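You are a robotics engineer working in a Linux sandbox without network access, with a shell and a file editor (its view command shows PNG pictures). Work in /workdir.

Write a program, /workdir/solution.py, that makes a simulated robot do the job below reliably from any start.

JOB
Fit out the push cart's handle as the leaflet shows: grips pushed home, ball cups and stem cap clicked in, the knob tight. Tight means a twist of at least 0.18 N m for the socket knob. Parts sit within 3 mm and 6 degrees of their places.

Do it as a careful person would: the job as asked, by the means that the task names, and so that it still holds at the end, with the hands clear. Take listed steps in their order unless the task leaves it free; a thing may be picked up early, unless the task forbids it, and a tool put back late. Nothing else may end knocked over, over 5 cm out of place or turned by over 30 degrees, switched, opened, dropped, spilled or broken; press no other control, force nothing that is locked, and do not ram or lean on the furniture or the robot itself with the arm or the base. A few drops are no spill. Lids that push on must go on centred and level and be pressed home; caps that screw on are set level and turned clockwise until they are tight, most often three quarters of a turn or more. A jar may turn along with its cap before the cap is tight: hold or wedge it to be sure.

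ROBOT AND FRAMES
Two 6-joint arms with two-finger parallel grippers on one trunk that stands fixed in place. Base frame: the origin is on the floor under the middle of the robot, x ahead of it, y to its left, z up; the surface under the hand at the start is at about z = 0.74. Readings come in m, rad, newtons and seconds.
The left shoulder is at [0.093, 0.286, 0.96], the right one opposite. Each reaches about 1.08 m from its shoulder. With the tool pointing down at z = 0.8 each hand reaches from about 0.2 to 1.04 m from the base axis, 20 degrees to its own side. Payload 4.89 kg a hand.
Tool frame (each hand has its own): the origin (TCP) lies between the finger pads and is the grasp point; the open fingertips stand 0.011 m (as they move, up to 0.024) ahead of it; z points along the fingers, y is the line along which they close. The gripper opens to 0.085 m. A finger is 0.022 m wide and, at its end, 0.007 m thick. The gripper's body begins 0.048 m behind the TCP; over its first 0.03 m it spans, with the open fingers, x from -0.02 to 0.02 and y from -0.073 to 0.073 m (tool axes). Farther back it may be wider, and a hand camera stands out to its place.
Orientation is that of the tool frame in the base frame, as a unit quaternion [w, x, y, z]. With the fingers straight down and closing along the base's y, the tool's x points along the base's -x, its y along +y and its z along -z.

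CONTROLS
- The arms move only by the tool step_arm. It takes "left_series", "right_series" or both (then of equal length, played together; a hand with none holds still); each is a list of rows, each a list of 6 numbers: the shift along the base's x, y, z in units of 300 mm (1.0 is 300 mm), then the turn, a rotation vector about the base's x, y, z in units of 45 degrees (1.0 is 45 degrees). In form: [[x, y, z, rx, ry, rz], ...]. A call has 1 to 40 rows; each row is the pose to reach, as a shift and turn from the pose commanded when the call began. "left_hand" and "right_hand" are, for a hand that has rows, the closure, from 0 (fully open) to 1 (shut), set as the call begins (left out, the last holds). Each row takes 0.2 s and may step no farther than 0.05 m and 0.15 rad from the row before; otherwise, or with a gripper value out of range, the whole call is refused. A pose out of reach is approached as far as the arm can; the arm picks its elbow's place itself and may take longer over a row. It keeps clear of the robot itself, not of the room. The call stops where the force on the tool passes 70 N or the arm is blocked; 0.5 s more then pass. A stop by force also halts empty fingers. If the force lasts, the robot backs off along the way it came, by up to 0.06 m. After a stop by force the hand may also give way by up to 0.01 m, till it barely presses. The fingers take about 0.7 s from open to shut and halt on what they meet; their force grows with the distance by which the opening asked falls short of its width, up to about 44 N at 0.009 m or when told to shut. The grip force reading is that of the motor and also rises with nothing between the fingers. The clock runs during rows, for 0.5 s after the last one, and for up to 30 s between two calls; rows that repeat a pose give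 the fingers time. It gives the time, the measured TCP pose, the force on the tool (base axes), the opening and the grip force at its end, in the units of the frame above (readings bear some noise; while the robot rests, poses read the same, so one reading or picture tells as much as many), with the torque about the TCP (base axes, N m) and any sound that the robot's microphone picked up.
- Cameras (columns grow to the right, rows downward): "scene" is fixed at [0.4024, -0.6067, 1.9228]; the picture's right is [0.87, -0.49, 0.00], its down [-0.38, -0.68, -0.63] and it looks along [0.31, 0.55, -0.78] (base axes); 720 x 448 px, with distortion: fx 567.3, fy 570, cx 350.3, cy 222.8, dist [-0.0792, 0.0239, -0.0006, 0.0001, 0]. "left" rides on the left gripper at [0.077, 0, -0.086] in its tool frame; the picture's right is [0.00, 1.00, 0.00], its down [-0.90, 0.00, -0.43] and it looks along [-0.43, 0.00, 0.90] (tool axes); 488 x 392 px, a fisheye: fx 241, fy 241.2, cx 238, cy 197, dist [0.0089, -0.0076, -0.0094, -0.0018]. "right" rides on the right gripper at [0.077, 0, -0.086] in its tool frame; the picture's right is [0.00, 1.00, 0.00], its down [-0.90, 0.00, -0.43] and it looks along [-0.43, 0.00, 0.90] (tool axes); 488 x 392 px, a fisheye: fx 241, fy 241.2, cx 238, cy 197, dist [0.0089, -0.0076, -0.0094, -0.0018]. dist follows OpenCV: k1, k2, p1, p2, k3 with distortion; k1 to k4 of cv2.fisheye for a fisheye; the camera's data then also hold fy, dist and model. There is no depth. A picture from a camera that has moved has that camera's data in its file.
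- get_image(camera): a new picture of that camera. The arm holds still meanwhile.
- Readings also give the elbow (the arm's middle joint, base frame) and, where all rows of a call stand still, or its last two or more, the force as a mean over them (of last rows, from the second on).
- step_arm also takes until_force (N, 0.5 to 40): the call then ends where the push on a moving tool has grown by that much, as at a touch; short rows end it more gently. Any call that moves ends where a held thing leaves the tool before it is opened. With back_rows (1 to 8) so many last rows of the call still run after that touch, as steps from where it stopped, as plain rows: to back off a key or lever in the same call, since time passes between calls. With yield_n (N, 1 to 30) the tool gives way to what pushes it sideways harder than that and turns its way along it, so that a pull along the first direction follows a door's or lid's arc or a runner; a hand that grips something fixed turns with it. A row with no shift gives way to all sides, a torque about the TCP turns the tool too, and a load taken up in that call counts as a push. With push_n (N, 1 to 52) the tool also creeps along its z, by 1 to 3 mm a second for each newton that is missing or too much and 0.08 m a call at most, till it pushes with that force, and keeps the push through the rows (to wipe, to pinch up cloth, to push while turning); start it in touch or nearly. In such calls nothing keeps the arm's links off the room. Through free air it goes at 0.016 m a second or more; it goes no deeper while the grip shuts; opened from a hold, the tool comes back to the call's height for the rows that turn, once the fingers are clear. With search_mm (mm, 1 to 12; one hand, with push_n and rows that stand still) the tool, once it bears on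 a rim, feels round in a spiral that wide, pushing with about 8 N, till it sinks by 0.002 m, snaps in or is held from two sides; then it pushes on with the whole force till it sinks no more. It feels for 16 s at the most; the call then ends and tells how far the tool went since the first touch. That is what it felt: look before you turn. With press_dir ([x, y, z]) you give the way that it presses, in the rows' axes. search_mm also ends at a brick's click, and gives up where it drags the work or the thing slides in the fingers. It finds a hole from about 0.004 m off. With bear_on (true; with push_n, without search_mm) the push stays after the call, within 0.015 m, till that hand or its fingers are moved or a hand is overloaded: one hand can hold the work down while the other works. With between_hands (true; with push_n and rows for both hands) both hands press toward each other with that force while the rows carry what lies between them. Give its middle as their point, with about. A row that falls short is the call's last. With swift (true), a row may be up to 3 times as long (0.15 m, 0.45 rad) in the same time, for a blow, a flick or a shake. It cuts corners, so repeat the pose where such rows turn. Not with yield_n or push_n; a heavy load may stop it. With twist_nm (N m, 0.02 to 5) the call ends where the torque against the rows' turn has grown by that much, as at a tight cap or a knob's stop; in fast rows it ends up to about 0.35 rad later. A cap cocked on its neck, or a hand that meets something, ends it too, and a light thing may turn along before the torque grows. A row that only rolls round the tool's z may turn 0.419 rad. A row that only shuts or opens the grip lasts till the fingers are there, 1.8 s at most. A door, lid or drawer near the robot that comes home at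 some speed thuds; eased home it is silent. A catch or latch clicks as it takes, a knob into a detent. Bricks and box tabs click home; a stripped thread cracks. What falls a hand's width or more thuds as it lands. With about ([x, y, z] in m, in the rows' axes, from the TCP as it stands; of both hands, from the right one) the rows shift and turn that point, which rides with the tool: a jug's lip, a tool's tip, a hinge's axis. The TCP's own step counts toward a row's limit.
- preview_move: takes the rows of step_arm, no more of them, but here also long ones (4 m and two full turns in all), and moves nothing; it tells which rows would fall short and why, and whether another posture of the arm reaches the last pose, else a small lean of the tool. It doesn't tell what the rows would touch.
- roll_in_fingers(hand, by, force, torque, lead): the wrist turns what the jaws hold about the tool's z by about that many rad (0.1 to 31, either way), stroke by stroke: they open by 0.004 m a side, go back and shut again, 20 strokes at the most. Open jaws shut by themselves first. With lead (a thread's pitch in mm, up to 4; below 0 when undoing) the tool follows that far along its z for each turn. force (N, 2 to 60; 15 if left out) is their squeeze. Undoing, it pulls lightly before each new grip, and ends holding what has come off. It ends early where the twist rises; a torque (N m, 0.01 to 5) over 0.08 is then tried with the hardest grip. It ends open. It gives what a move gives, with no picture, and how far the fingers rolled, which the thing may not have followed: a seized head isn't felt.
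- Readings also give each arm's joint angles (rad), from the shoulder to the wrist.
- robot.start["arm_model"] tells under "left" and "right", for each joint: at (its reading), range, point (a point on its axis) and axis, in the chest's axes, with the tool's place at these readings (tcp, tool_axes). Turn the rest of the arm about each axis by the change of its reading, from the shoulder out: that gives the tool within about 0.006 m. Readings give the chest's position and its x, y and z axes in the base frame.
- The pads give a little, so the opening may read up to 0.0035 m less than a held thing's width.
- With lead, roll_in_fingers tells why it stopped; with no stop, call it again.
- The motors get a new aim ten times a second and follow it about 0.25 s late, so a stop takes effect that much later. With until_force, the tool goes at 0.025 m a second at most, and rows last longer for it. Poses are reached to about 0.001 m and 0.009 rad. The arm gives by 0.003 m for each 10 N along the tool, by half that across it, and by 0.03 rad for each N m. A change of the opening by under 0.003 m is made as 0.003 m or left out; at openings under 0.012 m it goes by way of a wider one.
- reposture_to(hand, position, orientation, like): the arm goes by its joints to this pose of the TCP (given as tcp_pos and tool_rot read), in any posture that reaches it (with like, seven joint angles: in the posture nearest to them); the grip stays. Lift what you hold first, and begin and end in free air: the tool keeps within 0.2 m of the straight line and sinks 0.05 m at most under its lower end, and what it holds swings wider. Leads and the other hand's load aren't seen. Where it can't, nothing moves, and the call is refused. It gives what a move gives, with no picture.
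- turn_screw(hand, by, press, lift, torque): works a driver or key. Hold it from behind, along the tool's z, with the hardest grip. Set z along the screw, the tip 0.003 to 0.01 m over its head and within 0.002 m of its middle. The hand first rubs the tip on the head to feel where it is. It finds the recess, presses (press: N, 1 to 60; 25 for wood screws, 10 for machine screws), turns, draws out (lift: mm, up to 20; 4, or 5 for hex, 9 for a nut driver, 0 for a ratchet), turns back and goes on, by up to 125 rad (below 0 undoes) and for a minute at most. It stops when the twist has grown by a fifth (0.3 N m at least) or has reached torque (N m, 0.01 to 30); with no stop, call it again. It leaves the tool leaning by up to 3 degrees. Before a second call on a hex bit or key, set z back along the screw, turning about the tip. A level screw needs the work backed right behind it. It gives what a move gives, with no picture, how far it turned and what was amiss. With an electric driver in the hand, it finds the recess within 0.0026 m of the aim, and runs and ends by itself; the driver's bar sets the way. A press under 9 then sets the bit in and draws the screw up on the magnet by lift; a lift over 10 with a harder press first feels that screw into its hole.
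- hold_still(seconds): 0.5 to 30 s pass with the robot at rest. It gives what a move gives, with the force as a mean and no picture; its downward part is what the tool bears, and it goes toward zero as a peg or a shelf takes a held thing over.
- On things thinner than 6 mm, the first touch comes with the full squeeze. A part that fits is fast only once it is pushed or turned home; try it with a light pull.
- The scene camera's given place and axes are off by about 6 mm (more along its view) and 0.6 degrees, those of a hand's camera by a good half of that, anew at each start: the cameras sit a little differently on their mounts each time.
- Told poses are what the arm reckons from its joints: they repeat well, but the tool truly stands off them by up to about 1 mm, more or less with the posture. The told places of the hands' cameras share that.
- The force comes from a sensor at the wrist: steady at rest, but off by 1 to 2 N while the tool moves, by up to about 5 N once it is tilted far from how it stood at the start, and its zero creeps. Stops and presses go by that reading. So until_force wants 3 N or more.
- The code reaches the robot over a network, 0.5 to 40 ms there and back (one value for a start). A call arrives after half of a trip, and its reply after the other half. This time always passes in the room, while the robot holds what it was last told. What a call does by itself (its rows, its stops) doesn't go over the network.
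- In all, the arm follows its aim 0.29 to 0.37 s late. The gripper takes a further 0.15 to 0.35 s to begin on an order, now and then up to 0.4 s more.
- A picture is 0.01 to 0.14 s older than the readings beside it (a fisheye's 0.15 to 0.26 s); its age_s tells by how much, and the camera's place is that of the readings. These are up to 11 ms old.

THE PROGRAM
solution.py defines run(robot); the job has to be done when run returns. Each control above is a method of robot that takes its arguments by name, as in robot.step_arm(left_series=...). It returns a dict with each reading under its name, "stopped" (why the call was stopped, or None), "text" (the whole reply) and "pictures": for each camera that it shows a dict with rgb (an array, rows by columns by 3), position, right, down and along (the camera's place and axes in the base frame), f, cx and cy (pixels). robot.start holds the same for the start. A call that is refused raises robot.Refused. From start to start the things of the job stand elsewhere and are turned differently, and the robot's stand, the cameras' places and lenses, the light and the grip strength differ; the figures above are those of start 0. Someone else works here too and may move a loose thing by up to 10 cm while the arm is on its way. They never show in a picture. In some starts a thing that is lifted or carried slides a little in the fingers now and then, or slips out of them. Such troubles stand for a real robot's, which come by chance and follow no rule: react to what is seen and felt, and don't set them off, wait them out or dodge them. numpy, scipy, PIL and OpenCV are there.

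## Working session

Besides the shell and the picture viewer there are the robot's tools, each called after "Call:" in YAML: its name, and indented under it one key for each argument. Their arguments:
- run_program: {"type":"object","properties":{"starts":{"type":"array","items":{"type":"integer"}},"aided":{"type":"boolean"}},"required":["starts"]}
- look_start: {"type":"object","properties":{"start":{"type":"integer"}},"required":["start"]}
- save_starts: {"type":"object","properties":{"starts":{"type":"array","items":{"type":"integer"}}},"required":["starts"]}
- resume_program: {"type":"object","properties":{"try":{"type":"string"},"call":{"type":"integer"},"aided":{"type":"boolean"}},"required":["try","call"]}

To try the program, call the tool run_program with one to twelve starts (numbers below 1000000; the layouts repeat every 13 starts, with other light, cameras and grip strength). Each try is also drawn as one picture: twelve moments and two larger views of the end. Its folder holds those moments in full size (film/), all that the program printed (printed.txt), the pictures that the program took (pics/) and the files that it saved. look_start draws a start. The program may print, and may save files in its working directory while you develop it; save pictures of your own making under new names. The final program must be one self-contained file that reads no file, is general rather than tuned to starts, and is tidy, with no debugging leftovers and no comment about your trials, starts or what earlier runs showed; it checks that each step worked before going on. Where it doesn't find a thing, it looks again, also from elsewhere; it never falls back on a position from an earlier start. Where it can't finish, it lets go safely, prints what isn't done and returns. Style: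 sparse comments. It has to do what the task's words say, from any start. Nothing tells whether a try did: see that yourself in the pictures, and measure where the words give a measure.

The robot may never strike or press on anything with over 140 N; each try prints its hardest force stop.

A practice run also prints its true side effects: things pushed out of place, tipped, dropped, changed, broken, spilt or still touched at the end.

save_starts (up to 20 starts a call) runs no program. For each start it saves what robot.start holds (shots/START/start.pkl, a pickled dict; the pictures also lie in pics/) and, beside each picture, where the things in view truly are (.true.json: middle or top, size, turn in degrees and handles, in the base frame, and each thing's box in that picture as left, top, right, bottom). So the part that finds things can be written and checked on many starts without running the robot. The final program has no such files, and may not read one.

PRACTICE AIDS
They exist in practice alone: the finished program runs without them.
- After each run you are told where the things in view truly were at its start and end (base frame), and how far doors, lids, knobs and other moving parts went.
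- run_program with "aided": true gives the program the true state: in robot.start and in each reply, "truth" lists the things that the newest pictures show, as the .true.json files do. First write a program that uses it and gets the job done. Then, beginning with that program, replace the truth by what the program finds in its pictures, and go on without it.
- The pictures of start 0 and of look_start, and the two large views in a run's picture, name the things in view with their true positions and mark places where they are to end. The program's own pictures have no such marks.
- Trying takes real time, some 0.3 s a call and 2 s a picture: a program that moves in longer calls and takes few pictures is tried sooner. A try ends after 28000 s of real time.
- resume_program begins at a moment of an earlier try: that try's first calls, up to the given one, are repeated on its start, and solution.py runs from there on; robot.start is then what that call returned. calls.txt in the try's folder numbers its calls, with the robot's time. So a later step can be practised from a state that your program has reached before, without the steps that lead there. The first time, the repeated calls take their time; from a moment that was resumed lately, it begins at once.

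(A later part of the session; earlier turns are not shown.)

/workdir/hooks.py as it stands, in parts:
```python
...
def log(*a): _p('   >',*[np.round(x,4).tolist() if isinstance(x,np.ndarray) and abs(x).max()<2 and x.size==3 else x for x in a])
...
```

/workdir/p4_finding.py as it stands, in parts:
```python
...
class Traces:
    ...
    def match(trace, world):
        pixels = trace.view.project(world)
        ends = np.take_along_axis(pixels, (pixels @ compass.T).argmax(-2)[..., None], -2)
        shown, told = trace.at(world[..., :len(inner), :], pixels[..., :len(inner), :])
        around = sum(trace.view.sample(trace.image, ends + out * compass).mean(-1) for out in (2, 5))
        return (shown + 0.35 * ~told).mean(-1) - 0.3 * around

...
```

Call:
run_program:
  starts: [23,24,25,26,27,28,29,30,31,32,33,34]
  aided: true

```text
start 23: the program ran to its end; ended at 1289 s after 634 calls; force stops 0; side effects: none; picture: runs/018_start23/film.png
truly, at the start (base frame, m): foam grip middle [0.694, 0.141, 0.756], turned -95.0 degrees; foam grip middle [0.674, -0.051, 0.756], turned -84.0 degrees; golf ball middle [1.001, 0.413, 0.77], turned -86.0 degrees; golf ball middle [1.006, 0.355, 0.77], turned -86.0 degrees; golf ball middle [1.01, 0.297, 0.77], turned -86.0 degrees; golf tee middle [0.945, -0.194, 0.772], turned -85.0 degrees; golf tee middle [0.948, -0.23, 0.772], turned -85.0 degrees; golf tee middle [0.952, -0.266, 0.772], turned -85.0 degrees; score pencil middle [0.954, -0.301, 0.789], turned -84.0 degrees; club brush middle [0.94, -0.152, 0.793], turned -84.0 degrees; console lid middle [0.729, 0.459, 0.752], turned -121.0 degrees; drink holder middle [0.738, 0.32, 0.768], turned -88.0 degrees; umbrella socket middle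 [0.846, -0.273, 0.758], turned -63.0 degrees; umbrella tube middle [0.758, -0.144, 0.795], turned -57.0 degrees; stem cap middle [0.655, 0.323, 0.747], turned -86.0 degrees; ball cup middle [0.928, 0.469, 0.751], turned -129.0 degrees
truly, at the end (base frame, m): foam grip middle [0.753, -0.016, 0.791], turned -90.0 degrees; foam grip middle [0.753, 0.196, 0.791], turned 90.0 degrees; golf ball middle [0.809, 0.09, 0.817], turned -56.0 degrees; golf ball middle [0.809, 0.03, 0.817], turned -87.0 degrees; golf ball middle [0.809, 0.15, 0.817], turned -131.0 degrees; golf tee middle [0.87, 0.078, 0.795], turned -99.0 degrees; golf tee middle [0.869, 0.05, 0.795], turned 7.0 degrees; score pencil middle [0.869, -0.006, 0.812], turned -69.0 degrees; club brush middle [0.805, -0.006, 0.816], turned -10.0 degrees; console lid middle [0.867, 0.145, 0.795], turned 90.0 degrees; drink holder middle [0.855, 0.251, 0.77], turned -90.0 degrees; umbrella socket middle [0.855, -0.071, 0.808], turned -90.0 degrees; umbrella tube middle [0.855, -0.095, 0.857], turned -102.0 degrees; stem cap middle [0.755, 0.09, 0.817], turned -90.0 degrees; ball cup middle [0.809, 0.03, 0.791], turned -159.0 degrees; ball cup middle [0.809, 0.09, 0.791], turned -89.0 degrees
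The handle is fitted out.

start 24: the program ran to its end; ended at 1382 s after 658 calls; force stops 0; side effects: none; picture: runs/018_start24/film.png
truly, at the start (base frame, m): foam grip middle [0.676, 0.186, 0.756], turned -99.0 degrees; foam grip middle [0.667, -0.012, 0.756], turned -81.0 degrees; golf ball middle [0.948, 0.471, 0.77], turned -85.0 degrees; golf ball middle [0.953, 0.413, 0.77], turned -85.0 degrees; golf ball middle [0.958, 0.355, 0.77], turned -85.0 degrees; golf tee middle [0.943, -0.164, 0.772], turned -100.0 degrees; golf tee middle [0.937, -0.2, 0.772], turned -100.0 degrees; golf tee middle [0.931, -0.235, 0.772], turned -100.0 degrees; score pencil middle [0.924, -0.27, 0.789], turned -100.0 degrees; club brush middle [0.949, -0.122, 0.793], turned -100.0 degrees; console lid middle [0.737, 0.337, 0.752], turned -87.0 degrees; drink holder middle [0.673, 0.458, 0.768], turned -71.0 degrees; umbrella socket middle [0.8, -0.227, 0.758], turned -109.0 degrees; umbrella tube middle [0.721, -0.156, 0.795], turned -91.0 degrees; stem cap middle [0.676, 0.311, 0.747], turned -91.0 degrees; ball cup middle [0.85, 0.524, 0.751], turned -110.0 degrees
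truly, at the end (base frame, m): foam grip middle [0.753, 0.196, 0.791], turned -90.0 degrees; foam grip middle [0.753, -0.016, 0.791], turned 90.0 degrees; golf ball middle [0.809, 0.09, 0.817], turned -160.0 degrees; golf ball middle [0.809, 0.03, 0.817], turned 169.0 degrees; golf ball middle [0.809, 0.15, 0.817], turned -131.0 degrees; golf tee middle [0.869, 0.078, 0.795], turned -99.0 degrees; golf tee middle [0.85, -0.071, 0.743], turned -95.0 degrees; golf tee middle [0.869, 0.049, 0.795], turned 16.0 degrees; score pencil middle [0.869, -0.006, 0.812], turned -86.0 degrees; club brush middle [0.805, -0.006, 0.816], turned -24.0 degrees; console lid middle [0.867, 0.145, 0.795], turned 90.0 degrees; drink holder middle [0.855, 0.251, 0.77], turned -90.0 degrees; umbrella socket middle [0.855, -0.071, 0.808], turned -90.0 degrees; umbrella tube middle [0.855, -0.094, 0.857], turned -85.0 degrees; stem cap middle [0.755, 0.09, 0.817], turned -106.0 degrees; ball cup middle [0.809, 0.03, 0.791], turned -140.0 degrees
The handle is fitted out.

start 25: the program ran to its end; ended at 2716 s after 1403 calls; force stops 0; side effects: console umbrella on the floor; picture: runs/018_start25/film.png
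truly, at the start (base frame, m): foam grip middle [0.679, 0.166, 0.756], turned -111.0 degrees; foam grip middle [0.705, 0.0, 0.756], turned -80.0 degrees; golf ball middle [0.95, 0.485, 0.77], turned -94.0 degrees; golf ball middle [0.946, 0.427, 0.77], turned -94.0 degrees; golf ball middle [0.942, 0.369, 0.77], turned -94.0 degrees; score pencil middle [0.93, -0.19, 0.789], turned -81.0 degrees; club brush middle [0.907, -0.042, 0.793], turned -81.0 degrees; console lid middle [0.717, 0.46, 0.752], turned -90.0 degrees; drink holder middle [0.749, 0.322, 0.768], turned -86.0 degrees; umbrella socket middle [0.834, -0.244, 0.758], turned -99.0 degrees; umbrella tube middle [0.734, -0.269, 0.795], turned -121.0 degrees; stem cap middle [0.673, 0.325, 0.747], turned -77.0 degrees; ball cup middle [0.8, 0.543, 0.751], turned -57.0 degrees; ball cup middle [0.86, 0.474, 0.751], turned -69.0 degrees; ball cup middle [0.942, 0.26, 0.751], turned -95.0 degrees; socket knob middle [0.783, -0.119, 0.751], turned -118.0 degrees
truly, at the end (base frame, m): foam grip middle [0.753, 0.196, 0.791], turned -90.0 degrees; foam grip middle [0.753, -0.016, 0.791], turned -90.0 degrees; golf ball middle [0.809, 0.09, 0.817], turned -153.0 degrees; golf ball middle [1.183, 0.465, 0.761], turned -75.0 degrees; golf ball middle [0.809, 0.03, 0.817], turned -140.0 degrees; golf tee middle [0.87, 0.077, 0.795], turned -89.0 degrees; golf tee middle [0.869, 0.049, 0.795], turned -111.0 degrees; club brush middle [0.805, -0.006, 0.816], turned -21.0 degrees; console lid middle [0.866, 0.145, 0.795], turned 90.0 degrees; drink holder middle [0.855, 0.251, 0.77], turned -90.0 degrees; umbrella socket middle [0.855, -0.071, 0.808], turned -89.0 degrees; umbrella tube middle [0.254, -0.252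, 0.017], turned 88.0 degrees; stem cap middle [0.755, 0.09, 0.817], turned -90.0 degrees; ball cup middle [0.809, 0.03, 0.791], turned -90.0 degrees; ball cup middle [0.809, 0.09, 0.791], turned -114.0 degrees; ball cup middle [0.809, 0.15, 0.791], turned -122.0 degrees
The handle is fitted out.

start 26: the program ran to its end; ended at 1377 s after 671 calls; force stops 0; side effects: none; picture: runs/018_start26/film.png
truly, at the start (base frame, m): foam grip middle [0.72, 0.267, 0.756], turned -89.0 degrees; foam grip middle [0.665, 0.103, 0.756], turned -57.0 degrees; golf ball middle [0.942, 0.435, 0.77], turned -86.0 degrees; golf ball middle [0.946, 0.377, 0.77], turned -86.0 degrees; golf ball middle [0.95, 0.319, 0.77], turned -86.0 degrees; golf tee middle [0.954, -0.172, 0.772], turned -65.0 degrees; golf tee middle [0.969, -0.205, 0.772], turned -65.0 degrees; score pencil middle [0.982, -0.237, 0.789], turned -65.0 degrees; club brush middle [0.919, -0.102, 0.793], turned -65.0 degrees; console lid middle [0.772, 0.462, 0.752], turned -93.0 degrees; drink holder middle [0.67, 0.393, 0.768], turned -78.0 degrees; umbrella socket middle [0.838, -0.156, 0.758], turned -116.0 degrees; umbrella tube middle [0.746, -0.277, 0.795], turned -98.0 degrees; stem cap middle [0.658, 0.238, 0.747], turned -56.0 degrees; ball cup middle [0.908, 0.513, 0.751], turned -106.0 degrees; ball cup middle [0.844, 0.469, 0.751], turned -81.0 degrees
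truly, at the end (base frame, m): foam grip middle [0.753, 0.196, 0.791], turned -90.0 degrees; foam grip middle [0.753, -0.016, 0.791], turned 90.0 degrees; golf ball middle [0.809, 0.09, 0.817], turned -147.0 degrees; golf ball middle [0.809, 0.15, 0.817], turned 36.0 degrees; golf ball middle [0.809, 0.03, 0.817], turned -131.0 degrees; golf tee middle [0.869, 0.079, 0.795], turned -110.0 degrees; golf tee middle [0.87, 0.049, 0.795], turned 25.0 degrees; golf tee middle [0.869, 0.023, 0.795], turned 25.0 degrees; score pencil middle [0.869, -0.007, 0.812], turned -50.0 degrees; club brush middle [0.805, -0.006, 0.816], turned 10.0 degrees; console lid middle [0.866, 0.145, 0.795], turned 90.0 degrees; drink holder middle [0.855, 0.251, 0.771], turned -90.0 degrees; umbrella socket middle [0.855, -0.07, 0.808], turned -89.0 degrees; umbrella tube middle [0.838, -0.221, 0.756], turned -2.0 degrees; stem cap middle [0.755, 0.09, 0.817], turned -71.0 degrees; ball cup middle [0.809, 0.03, 0.791], turned -135.0 degrees
The handle is fitted out.

start 27: the program ran to its end; ended at 1266 s after 613 calls; force stops 0; side effects: none; picture: runs/018_start27/film.png
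truly, at the start (base frame, m): foam grip middle [0.685, 0.16, 0.756], turned -99.0 degrees; foam grip middle [0.664, -0.038, 0.756], turned -60.0 degrees; golf ball middle [0.92, 0.521, 0.77], turned -89.0 degrees; golf ball middle [0.921, 0.463, 0.77], turned -89.0 degrees; golf ball middle [0.922, 0.405, 0.77], turned -89.0 degrees; score pencil middle [0.939, -0.321, 0.789], turned -114.0 degrees; club brush middle [1.0, -0.184, 0.793], turned -114.0 degrees; console lid middle [0.772, 0.395, 0.752], turned -89.0 degrees; drink holder middle [0.657, 0.427, 0.768], turned -89.0 degrees; umbrella socket middle [0.86, -0.166, 0.758], turned -111.0 degrees; umbrella tube middle [0.774, -0.138, 0.795], turned -87.0 degrees; stem cap middle [0.657, 0.261, 0.747], turned -83.0 degrees; ball cup middle [0.77, 0.492, 0.751], turned -54.0 degrees; ball cup middle [0.842, 0.43, 0.751], turned -85.0 degrees; ball cup middle [0.826, 0.24, 0.751], turned -126.0 degrees; socket knob middle [0.758, -0.208, 0.751], turned -125.0 degrees
truly, at the end (base frame, m): foam grip middle [0.753, 0.196, 0.791], turned 90.0 degrees; foam grip middle [0.753, -0.016, 0.791], turned -90.0 degrees; golf ball middle [0.809, 0.09, 0.817], turned -136.0 degrees; golf ball middle [0.809, 0.03, 0.817], turned -179.0 degrees; golf ball middle [0.809, 0.15, 0.817], turned -149.0 degrees; golf tee middle [0.87, 0.078, 0.795], turned -115.0 degrees; golf tee middle [0.869, 0.049, 0.795], turned -71.0 degrees; golf tee middle [0.868, 0.023, 0.795], turned 19.0 degrees; score pencil middle [0.869, -0.006, 0.812], turned -96.0 degrees; club brush middle [0.805, -0.006, 0.816], turned -45.0 degrees; console lid middle [0.866, 0.145, 0.795], turned 90.0 degrees; drink holder middle [0.856, 0.251, 0.77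], turned -90.0 degrees; umbrella socket middle [0.855, -0.07, 0.808], turned -90.0 degrees; umbrella tube middle [0.856, -0.094, 0.857], turned -91.0 degrees; stem cap middle [0.755, 0.09, 0.817], turned -93.0 degrees; ball cup middle [0.809, 0.03, 0.791], turned -89.0 degrees
The handle is fitted out.

start 28: the program ran to its end; ended at 1230 s after 573 calls; force stops 0; side effects: none; picture: runs/018_start28/film.png
truly, at the start (base frame, m): foam grip middle [0.659, 0.149, 0.756], turned -90.0 degrees; foam grip middle [0.701, -0.045, 0.756], turned -68.0 degrees; golf ball middle [1.005, 0.506, 0.77], turned -124.0 degrees; golf ball middle [0.972, 0.459, 0.77], turned -124.0 degrees; golf ball middle [0.939, 0.411, 0.77], turned -124.0 degrees; golf tee middle [0.913, -0.153, 0.772], turned -87.0 degrees; golf tee middle [0.915, -0.189, 0.772], turned -87.0 degrees; golf tee middle [0.916, -0.225, 0.772], turned -87.0 degrees; score pencil middle [0.917, -0.261, 0.789], turned -87.0 degrees; club brush middle [0.909, -0.111, 0.793], turned -87.0 degrees; console lid middle [0.709, 0.476, 0.752], turned -74.0 degrees; drink holder middle [0.756, 0.323, 0.768], turned -65.0 degrees; umbrella socket middle [0.824, -0.211, 0.758], turned -75.0 degrees; umbrella tube middle [0.734, -0.228, 0.795], turned -70.0 degrees; stem cap middle [0.718, 0.22, 0.747], turned -65.0 degrees; ball cup middle [0.803, 0.51, 0.751], turned -120.0 degrees
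truly, at the end (base frame, m): foam grip middle [0.753, 0.196, 0.791], turned 90.0 degrees; foam grip middle [0.753, -0.016, 0.791], turned -90.0 degrees; golf ball middle [0.809, 0.09, 0.817], turned -157.0 degrees; golf ball middle [0.809, 0.03, 0.817], turned 172.0 degrees; golf ball middle [0.809, 0.15, 0.817], turned 173.0 degrees; golf tee middle [0.874, -0.136, 0.743], turned -136.0 degrees; golf tee middle [0.87, 0.078, 0.795], turned -27.0 degrees; golf tee middle [0.87, 0.049, 0.795], turned 2.0 degrees; score pencil middle [0.869, -0.006, 0.812], turned -71.0 degrees; club brush middle [0.805, -0.006, 0.816], turned -27.0 degrees; console lid middle [0.867, 0.144, 0.795], turned 90.0 degrees; drink holder middle [0.855, 0.251, 0.77], turned -90.0 degrees; umbrella socket middle [0.855, -0.071, 0.808], turned -90.0 degrees; umbrella tube middle [0.855, -0.094, 0.857], turned -55.0 degrees; stem cap middle [0.755, 0.09, 0.817], turned -82.0 degrees; ball cup middle [0.809, 0.03, 0.791], turned -150.0 degrees
The handle is fitted out.

start 29: the program ran to its end; ended at 1428 s after 657 calls; force stops 0; side effects: console ball0 on the floor; picture: runs/018_start29/film.png
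truly, at the start (base frame, m): foam grip middle [0.669, 0.115, 0.756], turned -87.0 degrees; foam grip middle [0.646, -0.015, 0.756], turned -102.0 degrees; golf ball middle [0.99, 0.457, 0.77], turned -63.0 degrees; golf ball middle [1.016, 0.405, 0.77], turned -63.0 degrees; golf ball middle [1.043, 0.354, 0.77], turned -63.0 degrees; golf tee middle [0.919, -0.135, 0.772], turned -96.0 degrees; golf tee middle [0.916, -0.17, 0.772], turned -96.0 degrees; golf tee middle [0.912, -0.206, 0.772], turned -96.0 degrees; score pencil middle [0.907, -0.241, 0.789], turned -96.0 degrees; club brush middle [0.922, -0.092, 0.793], turned -96.0 degrees; console lid middle [0.778, 0.43, 0.752], turned -89.0 degrees; drink holder middle [0.671, 0.421, 0.768], turned -105.0 degrees; umbrella socket middle [0.75, -0.198, 0.758], turned -109.0 degrees; umbrella tube middle [0.637, -0.245, 0.795], turned -93.0 degrees; stem cap middle [0.667, 0.202, 0.747], turned -99.0 degrees; ball cup middle [0.854, 0.522, 0.751], turned -105.0 degrees
truly, at the end (base frame, m): foam grip middle [0.753, 0.196, 0.791], turned 90.0 degrees; foam grip middle [0.753, -0.016, 0.791], turned -90.0 degrees; golf ball middle [0.234, 0.136, 0.021], turned -60.0 degrees; golf ball middle [0.809, 0.09, 0.817], turned -48.0 degrees; golf ball middle [0.809, 0.03, 0.817], turned -124.0 degrees; golf tee middle [0.87, 0.05, 0.795], turned -88.0 degrees; golf tee middle [0.869, 0.021, 0.795], turned 24.0 degrees; score pencil middle [0.869, -0.007, 0.812], turned -81.0 degrees; club brush middle [0.805, -0.007, 0.816], turned -29.0 degrees; console lid middle [0.866, 0.144, 0.795], turned 90.0 degrees; drink holder middle [0.855, 0.251, 0.771], turned -90.0 degrees; umbrella socket middle [0.855, -0.07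, 0.808], turned -90.0 degrees; umbrella tube middle [0.855, -0.094, 0.857], turned -82.0 degrees; stem cap middle [0.755, 0.09, 0.817], turned -91.0 degrees; ball cup middle [0.809, 0.03, 0.791], turned -150.0 degrees; ball cup middle [0.809, 0.09, 0.791], turned -112.0 degrees
The handle is fitted out.

start 30: the program ran to its end; ended at 2191 s after 1020 calls; force stops 0; side effects: console ball1 on the floor; picture: runs/018_start30/film.png
truly, at the start (base frame, m): foam grip middle [0.69, 0.152, 0.756], turned -102.0 degrees; foam grip middle [0.678, 0.016, 0.756], turned -70.0 degrees; golf ball middle [0.964, 0.406, 0.77], turned -93.0 degrees; golf ball middle [0.961, 0.348, 0.77], turned -93.0 degrees; golf ball middle [0.957, 0.29, 0.77], turned -93.0 degrees; golf tee middle [0.93, -0.172, 0.772], turned -104.0 degrees; golf tee middle [0.921, -0.207, 0.772], turned -104.0 degrees; golf tee middle [0.913, -0.242, 0.772], turned -104.0 degrees; score pencil middle [0.903, -0.276, 0.789], turned -103.0 degrees; club brush middle [0.938, -0.13, 0.793], turned -103.0 degrees; console lid middle [0.775, 0.419, 0.752], turned -92.0 degrees; drink holder middle [0.68, 0.426, 0.768], turned -92.0 degrees; umbrella socket middle [0.805, -0.159, 0.758], turned -80.0 degrees; umbrella tube middle [0.751, -0.26, 0.795], turned -61.0 degrees; stem cap middle [0.735, 0.31, 0.747], turned -73.0 degrees; ball cup middle [0.758, 0.532, 0.751], turned -92.0 degrees
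truly, at the end (base frame, m): foam grip middle [0.753, -0.016, 0.791], turned -90.0 degrees; foam grip middle [0.753, 0.196, 0.791], turned -90.0 degrees; golf ball middle [0.809, 0.09, 0.817], turned -63.0 degrees; golf ball middle [-0.206, 0.644, 0.021], turned 7.0 degrees; golf ball middle [0.809, 0.03, 0.817], turned -143.0 degrees; golf tee middle [0.87, 0.078, 0.795], turned -104.0 degrees; golf tee middle [0.868, 0.05, 0.795], turned -95.0 degrees; golf tee middle [0.869, 0.023, 0.795], turned -87.0 degrees; score pencil middle [0.869, -0.006, 0.812], turned -99.0 degrees; club brush middle [0.805, -0.006, 0.816], turned -15.0 degrees; console lid middle [0.866, 0.145, 0.795], turned 90.0 degrees; drink holder middle [0.855, 0.251, 0.77], turned -90.0 degrees; umbrella socket middle [0.855, -0.071, 0.808], turned -90.0 degrees; umbrella tube middle [0.854, -0.094, 0.857], turned -46.0 degrees; stem cap middle [0.755, 0.09, 0.817], turned -103.0 degrees; ball cup middle [0.809, 0.03, 0.791], turned -122.0 degrees
The handle is fitted out.

start 31: the program ran to its end; ended at 1681 s after 752 calls; force stops 0; side effects: none; picture: runs/018_start31/film.png
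truly, at the start (base frame, m): foam grip middle [0.79, 0.268, 0.756], turned -81.0 degrees; foam grip middle [0.663, 0.036, 0.756], turned -119.0 degrees; golf ball middle [0.915, 0.417, 0.77], turned -90.0 degrees; golf ball middle [0.915, 0.359, 0.77], turned -90.0 degrees; golf ball middle [0.915, 0.301, 0.77], turned -90.0 degrees; golf tee middle [0.988, -0.104, 0.772], turned -118.0 degrees; golf tee middle [0.971, -0.136, 0.772], turned -118.0 degrees; golf tee middle [0.954, -0.167, 0.772], turned -118.0 degrees; score pencil middle [0.936, -0.198, 0.789], turned -118.0 degrees; club brush middle [1.007, -0.066, 0.793], turned -118.0 degrees; console lid middle [0.773, 0.442, 0.752], turned -99.0 degrees; drink holder middle [0.677, 0.441, 0.768], turned -104.0 degrees; umbrella socket middle [0.848, -0.191, 0.758], turned -73.0 degrees; umbrella tube middle [0.7, -0.279, 0.795], turned -84.0 degrees; stem cap middle [0.705, 0.303, 0.747], turned -123.0 degrees; ball cup middle [0.87, 0.492, 0.751], turned -61.0 degrees
truly, at the end (base frame, m): foam grip middle [0.753, 0.196, 0.791], turned -90.0 degrees; foam grip middle [0.753, -0.016, 0.791], turned -90.0 degrees; golf ball middle [0.809, 0.09, 0.817], turned -151.0 degrees; golf ball middle [0.809, 0.03, 0.817], turned 178.0 degrees; golf ball middle [0.809, 0.15, 0.817], turned -135.0 degrees; golf tee middle [0.869, 0.078, 0.795], turned -120.0 degrees; golf tee middle [0.869, 0.05, 0.795], turned -76.0 degrees; golf tee middle [0.869, 0.021, 0.795], turned -87.0 degrees; score pencil middle [0.869, -0.007, 0.812], turned -96.0 degrees; club brush middle [0.805, -0.006, 0.816], turned -57.0 degrees; console lid middle [0.865, 0.144, 0.795], turned 90.0 degrees; drink holder middle [0.855, 0.251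, 0.77], turned -90.0 degrees; umbrella socket middle [0.843, -0.138, 0.758], turned -157.0 degrees; umbrella tube middle [0.691, -0.248, 0.795], turned -57.0 degrees; stem cap middle [0.803, 0.21, 0.747], turned -134.0 degrees; ball cup middle [0.809, 0.03, 0.791], turned -90.0 degrees
The handle is fitted out.

start 32: the program ran to its end; ended at 1336 s after 619 calls; force stops 0; side effects: none; picture: runs/018_start32/film.png
truly, at the start (base frame, m): foam grip middle [0.68, 0.146, 0.756], turned -105.0 degrees; foam grip middle [0.686, -0.011, 0.756], turned -103.0 degrees; golf ball middle [0.933, 0.48, 0.77], turned -70.0 degrees; golf ball middle [0.953, 0.425, 0.77], turned -70.0 degrees; golf ball middle [0.973, 0.371, 0.77], turned -70.0 degrees; golf tee middle [0.938, -0.192, 0.772], turned -97.0 degrees; golf tee middle [0.934, -0.228, 0.772], turned -97.0 degrees; golf tee middle [0.93, -0.263, 0.772], turned -97.0 degrees; score pencil middle [0.924, -0.298, 0.789], turned -97.0 degrees; club brush middle [0.942, -0.149, 0.793], turned -97.0 degrees; console lid middle [0.773, 0.444, 0.752], turned -101.0 degrees; drink holder middle [0.671, 0.444, 0.768], turned -89.0 degrees; umbrella socket middle [0.861, -0.228, 0.758], turned -90.0 degrees; umbrella tube middle [0.746, -0.197, 0.795], turned -127.0 degrees; stem cap middle [0.707, 0.24, 0.747], turned -91.0 degrees; ball cup middle [0.853, 0.509, 0.751], turned -106.0 degrees
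truly, at the end (base frame, m): foam grip middle [0.753, 0.196, 0.791], turned -90.0 degrees; foam grip middle [0.753, -0.016, 0.791], turned -90.0 degrees; golf ball middle [0.809, 0.09, 0.817], turned -60.0 degrees; golf ball middle [0.809, 0.03, 0.817], turned -88.0 degrees; golf ball middle [0.809, 0.15, 0.817], turned -114.0 degrees; golf tee middle [0.87, 0.077, 0.795], turned -112.0 degrees; golf tee middle [0.869, 0.051, 0.795], turned -67.0 degrees; golf tee middle [0.869, 0.023, 0.795], turned 13.0 degrees; score pencil middle [0.869, -0.006, 0.812], turned -34.0 degrees; club brush middle [0.805, -0.006, 0.816], turned -37.0 degrees; console lid middle [0.866, 0.146, 0.795], turned 90.0 degrees; drink holder middle [0.855, 0.251, 0.77], turned -90.0 degrees; umbrella socket middle [0.855, -0.071, 0.808], turned -90.0 degrees; umbrella tube middle [0.854, -0.095, 0.857], turned -119.0 degrees; stem cap middle [0.755, 0.09, 0.817], turned -107.0 degrees; ball cup middle [0.809, 0.03, 0.791], turned -136.0 degrees
The handle is fitted out.

start 33: the program ran to its end; ended at 1448 s after 687 calls; force stops 0; side effects: none; picture: runs/018_start33/film.png
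truly, at the start (base frame, m): foam grip middle [0.64, 0.141, 0.756], turned -83.0 degrees; foam grip middle [0.695, -0.06, 0.756], turned -81.0 degrees; golf ball middle [0.932, 0.476, 0.77], turned -98.0 degrees; golf ball middle [0.923, 0.419, 0.77], turned -98.0 degrees; golf ball middle [0.914, 0.362, 0.77], turned -98.0 degrees; golf tee middle [0.932, -0.126, 0.772], turned -92.0 degrees; golf tee middle [0.931, -0.162, 0.772], turned -92.0 degrees; golf tee middle [0.929, -0.198, 0.772], turned -92.0 degrees; score pencil middle [0.927, -0.233, 0.789], turned -92.0 degrees; club brush middle [0.932, -0.084, 0.793], turned -92.0 degrees; console lid middle [0.76, 0.489, 0.752], turned -84.0 degrees; drink holder middle [0.765, 0.34, 0.768], turned -84.0 degrees; umbrella socket middle [0.852, -0.15, 0.758], turned -93.0 degrees; umbrella tube middle [0.756, -0.159, 0.795], turned -87.0 degrees; stem cap middle [0.657, 0.267, 0.747], turned -75.0 degrees; ball cup middle [0.835, 0.502, 0.751], turned -98.0 degrees
truly, at the end (base frame, m): foam grip middle [0.753, 0.196, 0.791], turned 90.0 degrees; foam grip middle [0.753, -0.016, 0.791], turned -90.0 degrees; golf ball middle [0.809, 0.09, 0.817], turned -158.0 degrees; golf ball middle [0.809, 0.03, 0.817], turned 48.0 degrees; golf ball middle [0.809, 0.15, 0.817], turned -144.0 degrees; golf tee middle [0.87, 0.078, 0.795], turned -107.0 degrees; golf tee middle [0.87, 0.051, 0.795], turned -67.0 degrees; score pencil middle [0.869, -0.006, 0.812], turned -56.0 degrees; club brush middle [0.805, -0.006, 0.816], turned 103.0 degrees; console lid middle [0.866, 0.145, 0.795], turned 90.0 degrees; drink holder middle [0.855, 0.251, 0.77], turned -90.0 degrees; umbrella socket middle [0.855, -0.07,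 0.808], turned -89.0 degrees; umbrella tube middle [0.855, -0.094, 0.857], turned -88.0 degrees; stem cap middle [0.755, 0.09, 0.817], turned -90.0 degrees; ball cup middle [0.809, 0.03, 0.791], turned -127.0 degrees; ball cup middle [0.809, 0.09, 0.791], turned -90.0 degrees
The handle is fitted out.

start 34: the program ran to its end; ended at 1600 s after 701 calls; force stops 0; side effects: none; picture: runs/018_start34/film.png
truly, at the start (base frame, m): foam grip middle [0.797, 0.275, 0.756], turned -74.0 degrees; foam grip middle [0.681, 0.034, 0.756], turned -69.0 degrees; golf ball middle [0.911, 0.479, 0.77], turned -87.0 degrees; golf ball middle [0.915, 0.421, 0.77], turned -87.0 degrees; golf ball middle [0.918, 0.363, 0.77], turned -87.0 degrees; golf tee middle [0.923, -0.163, 0.772], turned -82.0 degrees; golf tee middle [0.928, -0.199, 0.772], turned -82.0 degrees; golf tee middle [0.933, -0.234, 0.772], turned -82.0 degrees; score pencil middle [0.937, -0.269, 0.789], turned -82.0 degrees; club brush middle [0.915, -0.121, 0.793], turned -82.0 degrees; console lid middle [0.781, 0.416, 0.752], turned -92.0 degrees; drink holder middle [0.673, 0.413, 0.768], turned -97.0 degrees; umbrella socket middle [0.821, -0.229, 0.758], turned -66.0 degrees; umbrella tube middle [0.694, -0.245, 0.795], turned -75.0 degrees; stem cap middle [0.689, 0.193, 0.747], turned -64.0 degrees; ball cup middle [0.807, 0.507, 0.751], turned -98.0 degrees
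truly, at the end (base frame, m): foam grip middle [0.753, 0.196, 0.791], turned -90.0 degrees; foam grip middle [0.753, -0.016, 0.791], turned 90.0 degrees; golf ball middle [0.809, 0.09, 0.817], turned -146.0 degrees; golf ball middle [0.809, 0.03, 0.817], turned -178.0 degrees; golf ball middle [0.809, 0.15, 0.817], turned -133.0 degrees; golf tee middle [0.87, 0.078, 0.795], turned -112.0 degrees; golf tee middle [0.868, 0.051, 0.795], turned 23.0 degrees; golf tee middle [0.905, -0.063, 0.767], turned 154.0 degrees; score pencil middle [0.869, -0.006, 0.812], turned -55.0 degrees; club brush middle [0.805, -0.006, 0.816], turned -22.0 degrees; console lid middle [0.866, 0.144, 0.795], turned 90.0 degrees; drink holder middle [0.855, 0.251, 0.77], turned -90.0 degrees; umbrella socket middle [0.855, -0.071, 0.808], turned -90.0 degrees; umbrella tube middle [0.663, -0.203, 0.757], turned -135.0 degrees; stem cap middle [0.755, 0.09, 0.817], turned -61.0 degrees; ball cup middle [0.809, 0.03, 0.791], turned -128.0 degrees
The handle is fitted out.
```

```bash
cd /workdir; cat > g2.sh <<'E'
#!/bin/bash
# compact digest
for d in runs/$1_start${2:-*}; do echo "### $d $(grep -c . $d/log.txt) $(tail -1 $d/printed.txt | cut -c1-90)"; grep -E "TROUBLE|GAVE|aside|inspected|DROPPED|crack|Traceback|Error|drawing" $d/log.txt | grep -v "test drop" | python3 -c "
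import sys,re
out=[]
for l in sys.stdin:
    l=l.strip(' >|\n'); l=re.sub(r'(\d\.\d\d\d)\d',r'\1',l).replace('0.','.').replace(', ',',')
    for a,b in (('===== ',''),('golf ',''),('umbrella ',''),('ball cup','cup'),('stem ',''),('foam ',''),('drink ',''),('TROUBLE the','!'),('DROPPED','\n D'),('there is no way to get at the','no way')): l=l.replace(a,b)
    m=re.match(r'inspected (\w+) \[.*?\] \d (None|\(\[.*?\],\d+\)) \(.TRUE.,(.*)\)',l)
    if m:
        g,t=eval(m[2]),eval(m[3]); ok=g and t and sum((a-b)**2 for a,b in zip(g[0],t[0]))<.004**2
        l='i:-' if not g else f'i:{g[0]}{g[1]}'.replace('0.','.').replace(' ','')+('' if ok else f' T{t}'.replace('0.','.').replace(', ',','))
    l=re.sub(r'^aside (\w+) (\w)\w+ (\S+) \[.*?\] ',r'aside \1 \2 \3 ',l); l=re.sub(r'(D \w+) \[.*',r'\1',l); l=re.sub('drawing out.*','draw',l)
    out.append(l)
print('; '.join(out))"; done
E
chmod +x g2.sh; ./g2.sh 018
```

```text
### runs/018_start23 1059 The handle is fitted out.
aside holder l 15.0 [0,0] 0; i:[.675,-.001,.756]0; ! grip has moved; aside grip r 9.5 [0,0] 0; aside tube r 15.0 [0,0] 0; 
 D grip; i:[.653,.136,.756]0; 
 D cap; i:[.815,.264,.747]0; i:[.808,.089,.818]0; 
 D tee; i:[.975,-.238,.744]86; i:[.869,.078,.796]4; GAVE UP no way tee; 
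 D holder; i:[.842,.351,.767]0; 
 D tube; i:-; i:[.818,-.13,.756]88; aside tube r 2.6 [-30,59] 0
### runs/018_start24 1116 The handle is fitted out.
aside tube r 15.0 [0,0] 0; i:[.867,.078,.795]0; 
 D tee; i:-; i:-; i:-; 
 D tee; i:[.877,-.144,.743]86; aside tee r 5.8 [-8,-4] 90; ! tee was not caught; aside tee r 4.2 [-25,-21] 90; i:-; i:[.967,-.03,.743]86; aside tee r 7.1 [25,21] 90; i:[.758,-.136,.743]86; i:[.867,.048,.795]0; i:-; GAVE UP no tee was found; 
 D tube; i:-; i:[.654,-.15,.795]0
### runs/018_start25 2623 The handle is fitted out.
aside holder l 15.0 [0,0] 0; 
 D grip; i:[.722,.329,.756]0; aside grip l 4.0 [0,0] 0; 
 D grip; i:[.682,-.079,.756]0; 
 D cap; i:[.743,.329,.747]0; 
 D ball; i:-; i:-; i:-; i:-; i:-; i:-; i:-; i:-; i:-; i:-; i:-; i:-; i:-; GAVE UP no ball was found; ! tee did not go in; ! tee did not go in; ! tee did not go in; 
 D tee; i:-; i:-; i:[.927,-.157,.772]3; i:-; i:-; i:-; ! tee has moved; i:-; i:-; i:-; ! tee did not go in; ! tee did not go in; ! tee did not go in; i:[.933,-.157,.775]11; ! tee did not go in; i:-; i:[.935,-.161,.772]11; i:[.87,.049,.796]3; i:-; GAVE UP no tee was found; i:-; i:[.935,-.19,.788]8; 
 D pencil; i:[.887,-.067,.786]126 T([.885,-.074,.755],73); GAVE UP no way pencil; ! brush has moved; ! socket has moved; 
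 D socket; i:[.839,-.141,.757]0; draw; i:[.854,-.071,.808]0; ! socket does not sit in its place; ! knob has moved; 
 D knob; i:-; i:[.759,-.145,.752]176 TNone; aside knob r 15.0 [-45,43] 90; i:-; i:[.749,-.157,.756]97 TNone; aside knob r 3.8 [-38,59] 0; ! part left the fingers; i:[.951,-.022,.751]0 TNone; aside knob r .7 [-30,-30] 0; ! knob came off its stud; i:[.756,.02,.763]73 TNone; GAVE UP no way knob; 
 D tube; i:-; i:-; i:-; i:-; i:-; i:-; i:-; i:-; i:-; i:-; i:-; GAVE UP no tube was found
### runs/018_start26 1132 The handle is fitted out.

 D cap; i:[.715,.123,.747]0; 
 D cup; i:[.855,.38,.751]0; 
 D ball; i:[.865,.135,.793]0; aside ball l 1.7 [-15,-15] 0; i:[.868,.079,.796]3; i:[.869,.048,.796]4; i:[.868,.022,.796]5; draw; 
 D tube; i:-; i:[.884,-.193,.756]88; aside tube r 7.7 [0,2] 90; i:-; i:[.837,-.22,.757]88; aside tube r 11.0 [30,-58] 0; ! tube was not caught; aside tube r 11.3 [30,-58] 0; ! tube was not caught; aside tube r 11.2 [30,-58] 0; ! tube was not caught; aside tube r 11.4 [30,-58] 0; ! tube was not caught; aside tube r 11.3 [30,-58] 0; ! tube was not caught; aside tube r 11.3 [30,-58] 0; ! tube was not caught; aside tube r 11.3 [30,-58] 0; ! tube was not caught; aside tube r 11.2 [30,-58] 0; ! tube was not caught; aside tube r 11.4 [30,-58] 0; ! tube was not caught; aside tube r 11.3 [30,-58] 0; ! tube was not caught; GAVE UP the tube was not caught
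### runs/018_start27 1044 The handle is fitted out.
aside tube r 15.0 [0,0] 0; 
 D cup; i:[.797,.455,.751]0; i:[.87,.077,.794]4; 
 D tee; i:[.929,-.058,.743]86; aside tee r 7.3 [-15,-11] 90; i:[.791,-.119,.743]86; i:[.868,.048,.794]1; i:[.868,.022,.794]5; i:[.713,-.155,.751]0 TNone; ! knob has moved; aside tube r 15.0 [0,0] 0; 
 D tube; i:-; i:[.658,-.126,.795]0
### runs/018_start28 962 The handle is fitted out.
aside holder l 15.0 [0,0] 0; 
 D grip; i:[.745,-.058,.756]0; draw; i:[.809,.09,.818]0; 
 D lid; i:[.846,.372,.752]0; 
 D tee; i:[.872,-.135,.743]86; i:[.87,.08,.796]3; i:[.868,.051,.796]7; ! tee does not sit in its place; GAVE UP no way tee; 
 D holder; i:[.843,.272,.767]0
### runs/018_start29 1096 The handle is fitted out.
aside knob r 7.0 [0,0] 0; 
 D cup; i:[.896,.305,.755]44 T([.809,.03,.791],0); aside cup l 15.0 [7,-37] 0; 
 D ball; i:-; i:-; i:-; i:-; i:[.808,.09,.817]0; i:-; i:-; i:-; i:-; i:-; i:-; i:-; GAVE UP no ball was found; i:[.867,.078,.795]0; i:[.868,.049,.795]4; i:[.867,.021,.795]1; 
 D holder; i:[.881,.285,.767]0
### runs/018_start30 1761 The handle is fitted out.
aside grip r 7.9 [0,0] 0; 
 D grip; i:[.704,-.089,.756]0; 
 D cup; i:[.831,.168,.801]1; 
 D cup; i:[.803,.23,.751]0 T([.809,.03,.791],0); aside cup l .5 [-30,-30] 0; ! cup was not caught; aside cup l .5 [-30,-30] 0; i:[.782,.215,.751]0 T([.809,.03,.791],0); ! cup has moved; GAVE UP no way cup; 
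 D ball; i:-; i:-; i:-; i:-; i:[.841,.609,.761]0; ! ball was not caught; ! ball was not caught; ! ball was not caught; ! ball was not caught; 
 D ball; i:-; i:-; i:-; i:-; i:-; i:-; i:-; i:-; i:-; i:-; GAVE UP no ball was found; 
 D lid; i:[.865,.15,.802]0; i:[.87,.053,.797]5; ! tee does not sit in its place; i:[.868,.049,.796]2; i:[.868,.022,.797]3; 
 D socket; i:[.777,-.121,.758]90; aside socket r 7.2 [-38,52] 0; ! part left the fingers; i:-; i:-; i:-; i:[.788,-.059,.754]153; aside socket r .7 [-23,40] 90; ! socket was not caught; aside socket r .6 [-30,33] 90; ! socket was not caught; aside socket r .9 [45,-20] 90; i:[.744,-.15,.757]0; 
 D socket; i:-; i:[.824,-.129,.777]147 T([.819,-.133,.786],55); aside socket r 3.8 [15,-42] 90; ! socket was not caught; aside socket r 3.8 [15,-42] 90; i:[.838,-.136,.757]0; ! socket has moved
### runs/018_start31 1300 The handle is fitted out.

 D cap; i:[.803,.21,.747]2; GAVE UP no way cap; 
 D ball; i:[.688,.374,.761]0; i:[.869,.077,.796]1; i:[.869,.05,.796]4; i:[.87,.021,.796]1; 
 D holder; i:[.854,.298,.768]0; 
 D socket; i:[.781,-.13,.758]90; aside socket r 7.4 [-45,45] 0; ! part left the fingers; i:[.849,-.134,.758]91; aside socket r 2.3 [0,1] 90; ! socket was not caught; aside socket r 2.9 [0,-1] 90; ! socket was not caught; aside socket r 1.8 [7,8] 90; ! socket was not caught; aside socket r 3.0 [-7,-8] 90; ! socket was not caught; aside socket r 2.3 [15,16] 90; ! socket was not caught; aside socket r 2.9 [-15,-16] 90; ! socket was not caught; aside socket r 2.8 [22,23] 90; ! socket was not caught; aside socket r 4.2 [30,31] 90; ! socket was not caught; aside socket r 4.4 [-22,-23] 90; ! socket was not caught; GAVE UP the socket was not caught; 
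 D tube; i:-; i:-; i:-; i:-; i:-; i:-; i:[.693,-.247,.756]88; aside tube r 15.0 [-45,43] 0; i:[.817,-.045,.779]101 T([.691,-.248,.795],0); ! tube has moved; GAVE UP no way tube
### runs/018_start32 1035 The handle is fitted out.

 D grip; i:[.686,.267,.756]0; 
 D cup; i:[.915,.196,.751]0 T([.809,.03,.791],0); 
 D ball; i:[.861,.337,.761]0; 
 D lid; i:[.846,.336,.752]0; i:[.869,.05,.796]5; 
 D tee; i:[.898,-.131,.743]86; aside tee r 3.9 [-25,-21] 90; i:[.698,.3,.743]86; 
 D tube; i:[.838,-.153,.795]0
### runs/018_start33 1163 The handle is fitted out.
aside holder l 15.0 [0,0] 0; aside tube r 15.0 [0,0] 0; 
 D grip; i:[.704,-.104,.756]0; GAVE UP a grip does not go home; 
 D ball; i:[.896,.238,.761]0; i:[.87,.049,.796]4; 
 D tee; i:-; i:-; i:-; i:-; i:-; i:-; i:-; GAVE UP no tee was found; 
 D brush; i:[.847,.02,.797]89; aside brush l 1.2 [8,7] 90; i:[.8,.445,.748]89 T([.802,.455,.748],87); draw; 
 D socket; i:[.844,-.139,.757]0; draw
### runs/018_start34 1235 The handle is fitted out.
aside knob r .2 [0,0] 0; 
 D grip; i:-; i:-; i:-; i:-; i:[.805,-.07,.788]52; aside grip l 9.2 [-22,30] 0; i:[.683,.115,.756]0; ! grip has moved; 
 D cup; i:[.923,.25,.751]179 T([.809,.09,.791],0); aside cup l 12.3 [-45,45] 90; i:[.971,.246,.76]89 T([.809,.09,.791],0); aside cup l 15.0 [22,21] 90; i:[.769,-.096,.751]0 T([.809,.03,.791],0); i:[.869,.079,.796]2; i:[.868,.051,.796]5; 
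 D tee; i:[.904,-.063,.767]180; GAVE UP no way tee; 
 D holder; i:[.833,.31,.767]0; 
 D socket; i:[.834,-.194,.757]0; i:-; i:[.844,-.056,.756]89 T([.663,-.203,.757],88); ! tube has moved; GAVE UP no way tube
```

```bash
cd /workdir && ls && wc -l p*.py hooks.py && cat g2.sh
```

```text
base.py
build.py
cal.pkl
cal_cam.pkl
cal_tool.pkl
dev.py
e1.py
e2.py
e3.py
e4.py
e5.py
fit0.py
g.sh
g2.sh
geo.py
hooks.py
o1.txt
o2.txt
old
ov.py
p1_geometry.py
p2_models.py
p3_vision.py
p4_finding.py
p5_hands.py
p6_plan.py
p7_job.py
pics
runs
shots
slides.py
solution.py
start0
stats.py
sub.py
t1.py
t10.py
t11.py
t12.py
t13.py
t14.py
t15.py
t16.py
t17.py
t18.py
t2.py
t20.py
t21.py
t22.py
t23.py
t24.py
t3.py
t30.py
t31.py
t32.py
t33.py
t34.py
t35.py
t36.py
t37.py
t38.py
t39.py
t4.py
t40.py
t41.py
t42.py
t43.py
t44.py
t45.py
t46.py
t47.py
t48.py
t49.py
t5.py
t50.py
t6.py
t7.py
t8.py
t9.py
top.py
v
   190 p1_geometry.py
   139 p2_models.py
   289 p3_vision.py
   289 p4_finding.py
   176 p5_hands.py
   351 p6_plan.py
   523 p7_job.py
   113 hooks.py
  2070 total
#!/bin/bash
# compact digest
for d in runs/$1_start${2:-*}; do echo "### $d $(grep -c . $d/log.txt) $(tail -1 $d/printed.txt | cut -c1-90)"; grep -E "TROUBLE|GAVE|aside|inspected|DROPPED|crack|Traceback|Error|drawing" $d/log.txt | grep -v "test drop" | python3 -c "
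import sys,re
out=[]
for l in sys.stdin:
    l=l.strip(' >|\n'); l=re.sub(r'(\d\.\d\d\d)\d',r'\1',l).replace('0.','.').replace(', ',',')
    for a,b in (('===== ',''),('golf ',''),('umbrella ',''),('ball cup','cup'),('stem ',''),('foam ',''),('drink ',''),('TROUBLE the','!'),('DROPPED','\n D'),('there is no way to get at the','no way')): l=l.replace(a,b)
    m=re.match(r'inspected (\w+) \[.*?\] \d (None|\(\[.*?\],\d+\)) \(.TRUE.,(.*)\)',l)
    if m:
        g,t=eval(m[2]),eval(m[3]); ok=g and t and sum((a-b)**2 for a,b in zip(g[0],t[0]))<.004**2
        l='i:-' if not g else f'i:{g[0]}{g[1]}'.replace('0.','.').replace(' ','')+('' if ok else f' T{t}'.replace('0.','.').replace(', ',','))
    l=re.sub(r'^aside (\w+) (\w)\w+ (\S+) \[.*?\] ',r'aside \1 \2 \3 ',l); l=re.sub(r'(D \w+) \[.*',r'\1',l); l=re.sub('drawing out.*','draw',l)
    out.append(l)
print('; '.join(out))"; done
```

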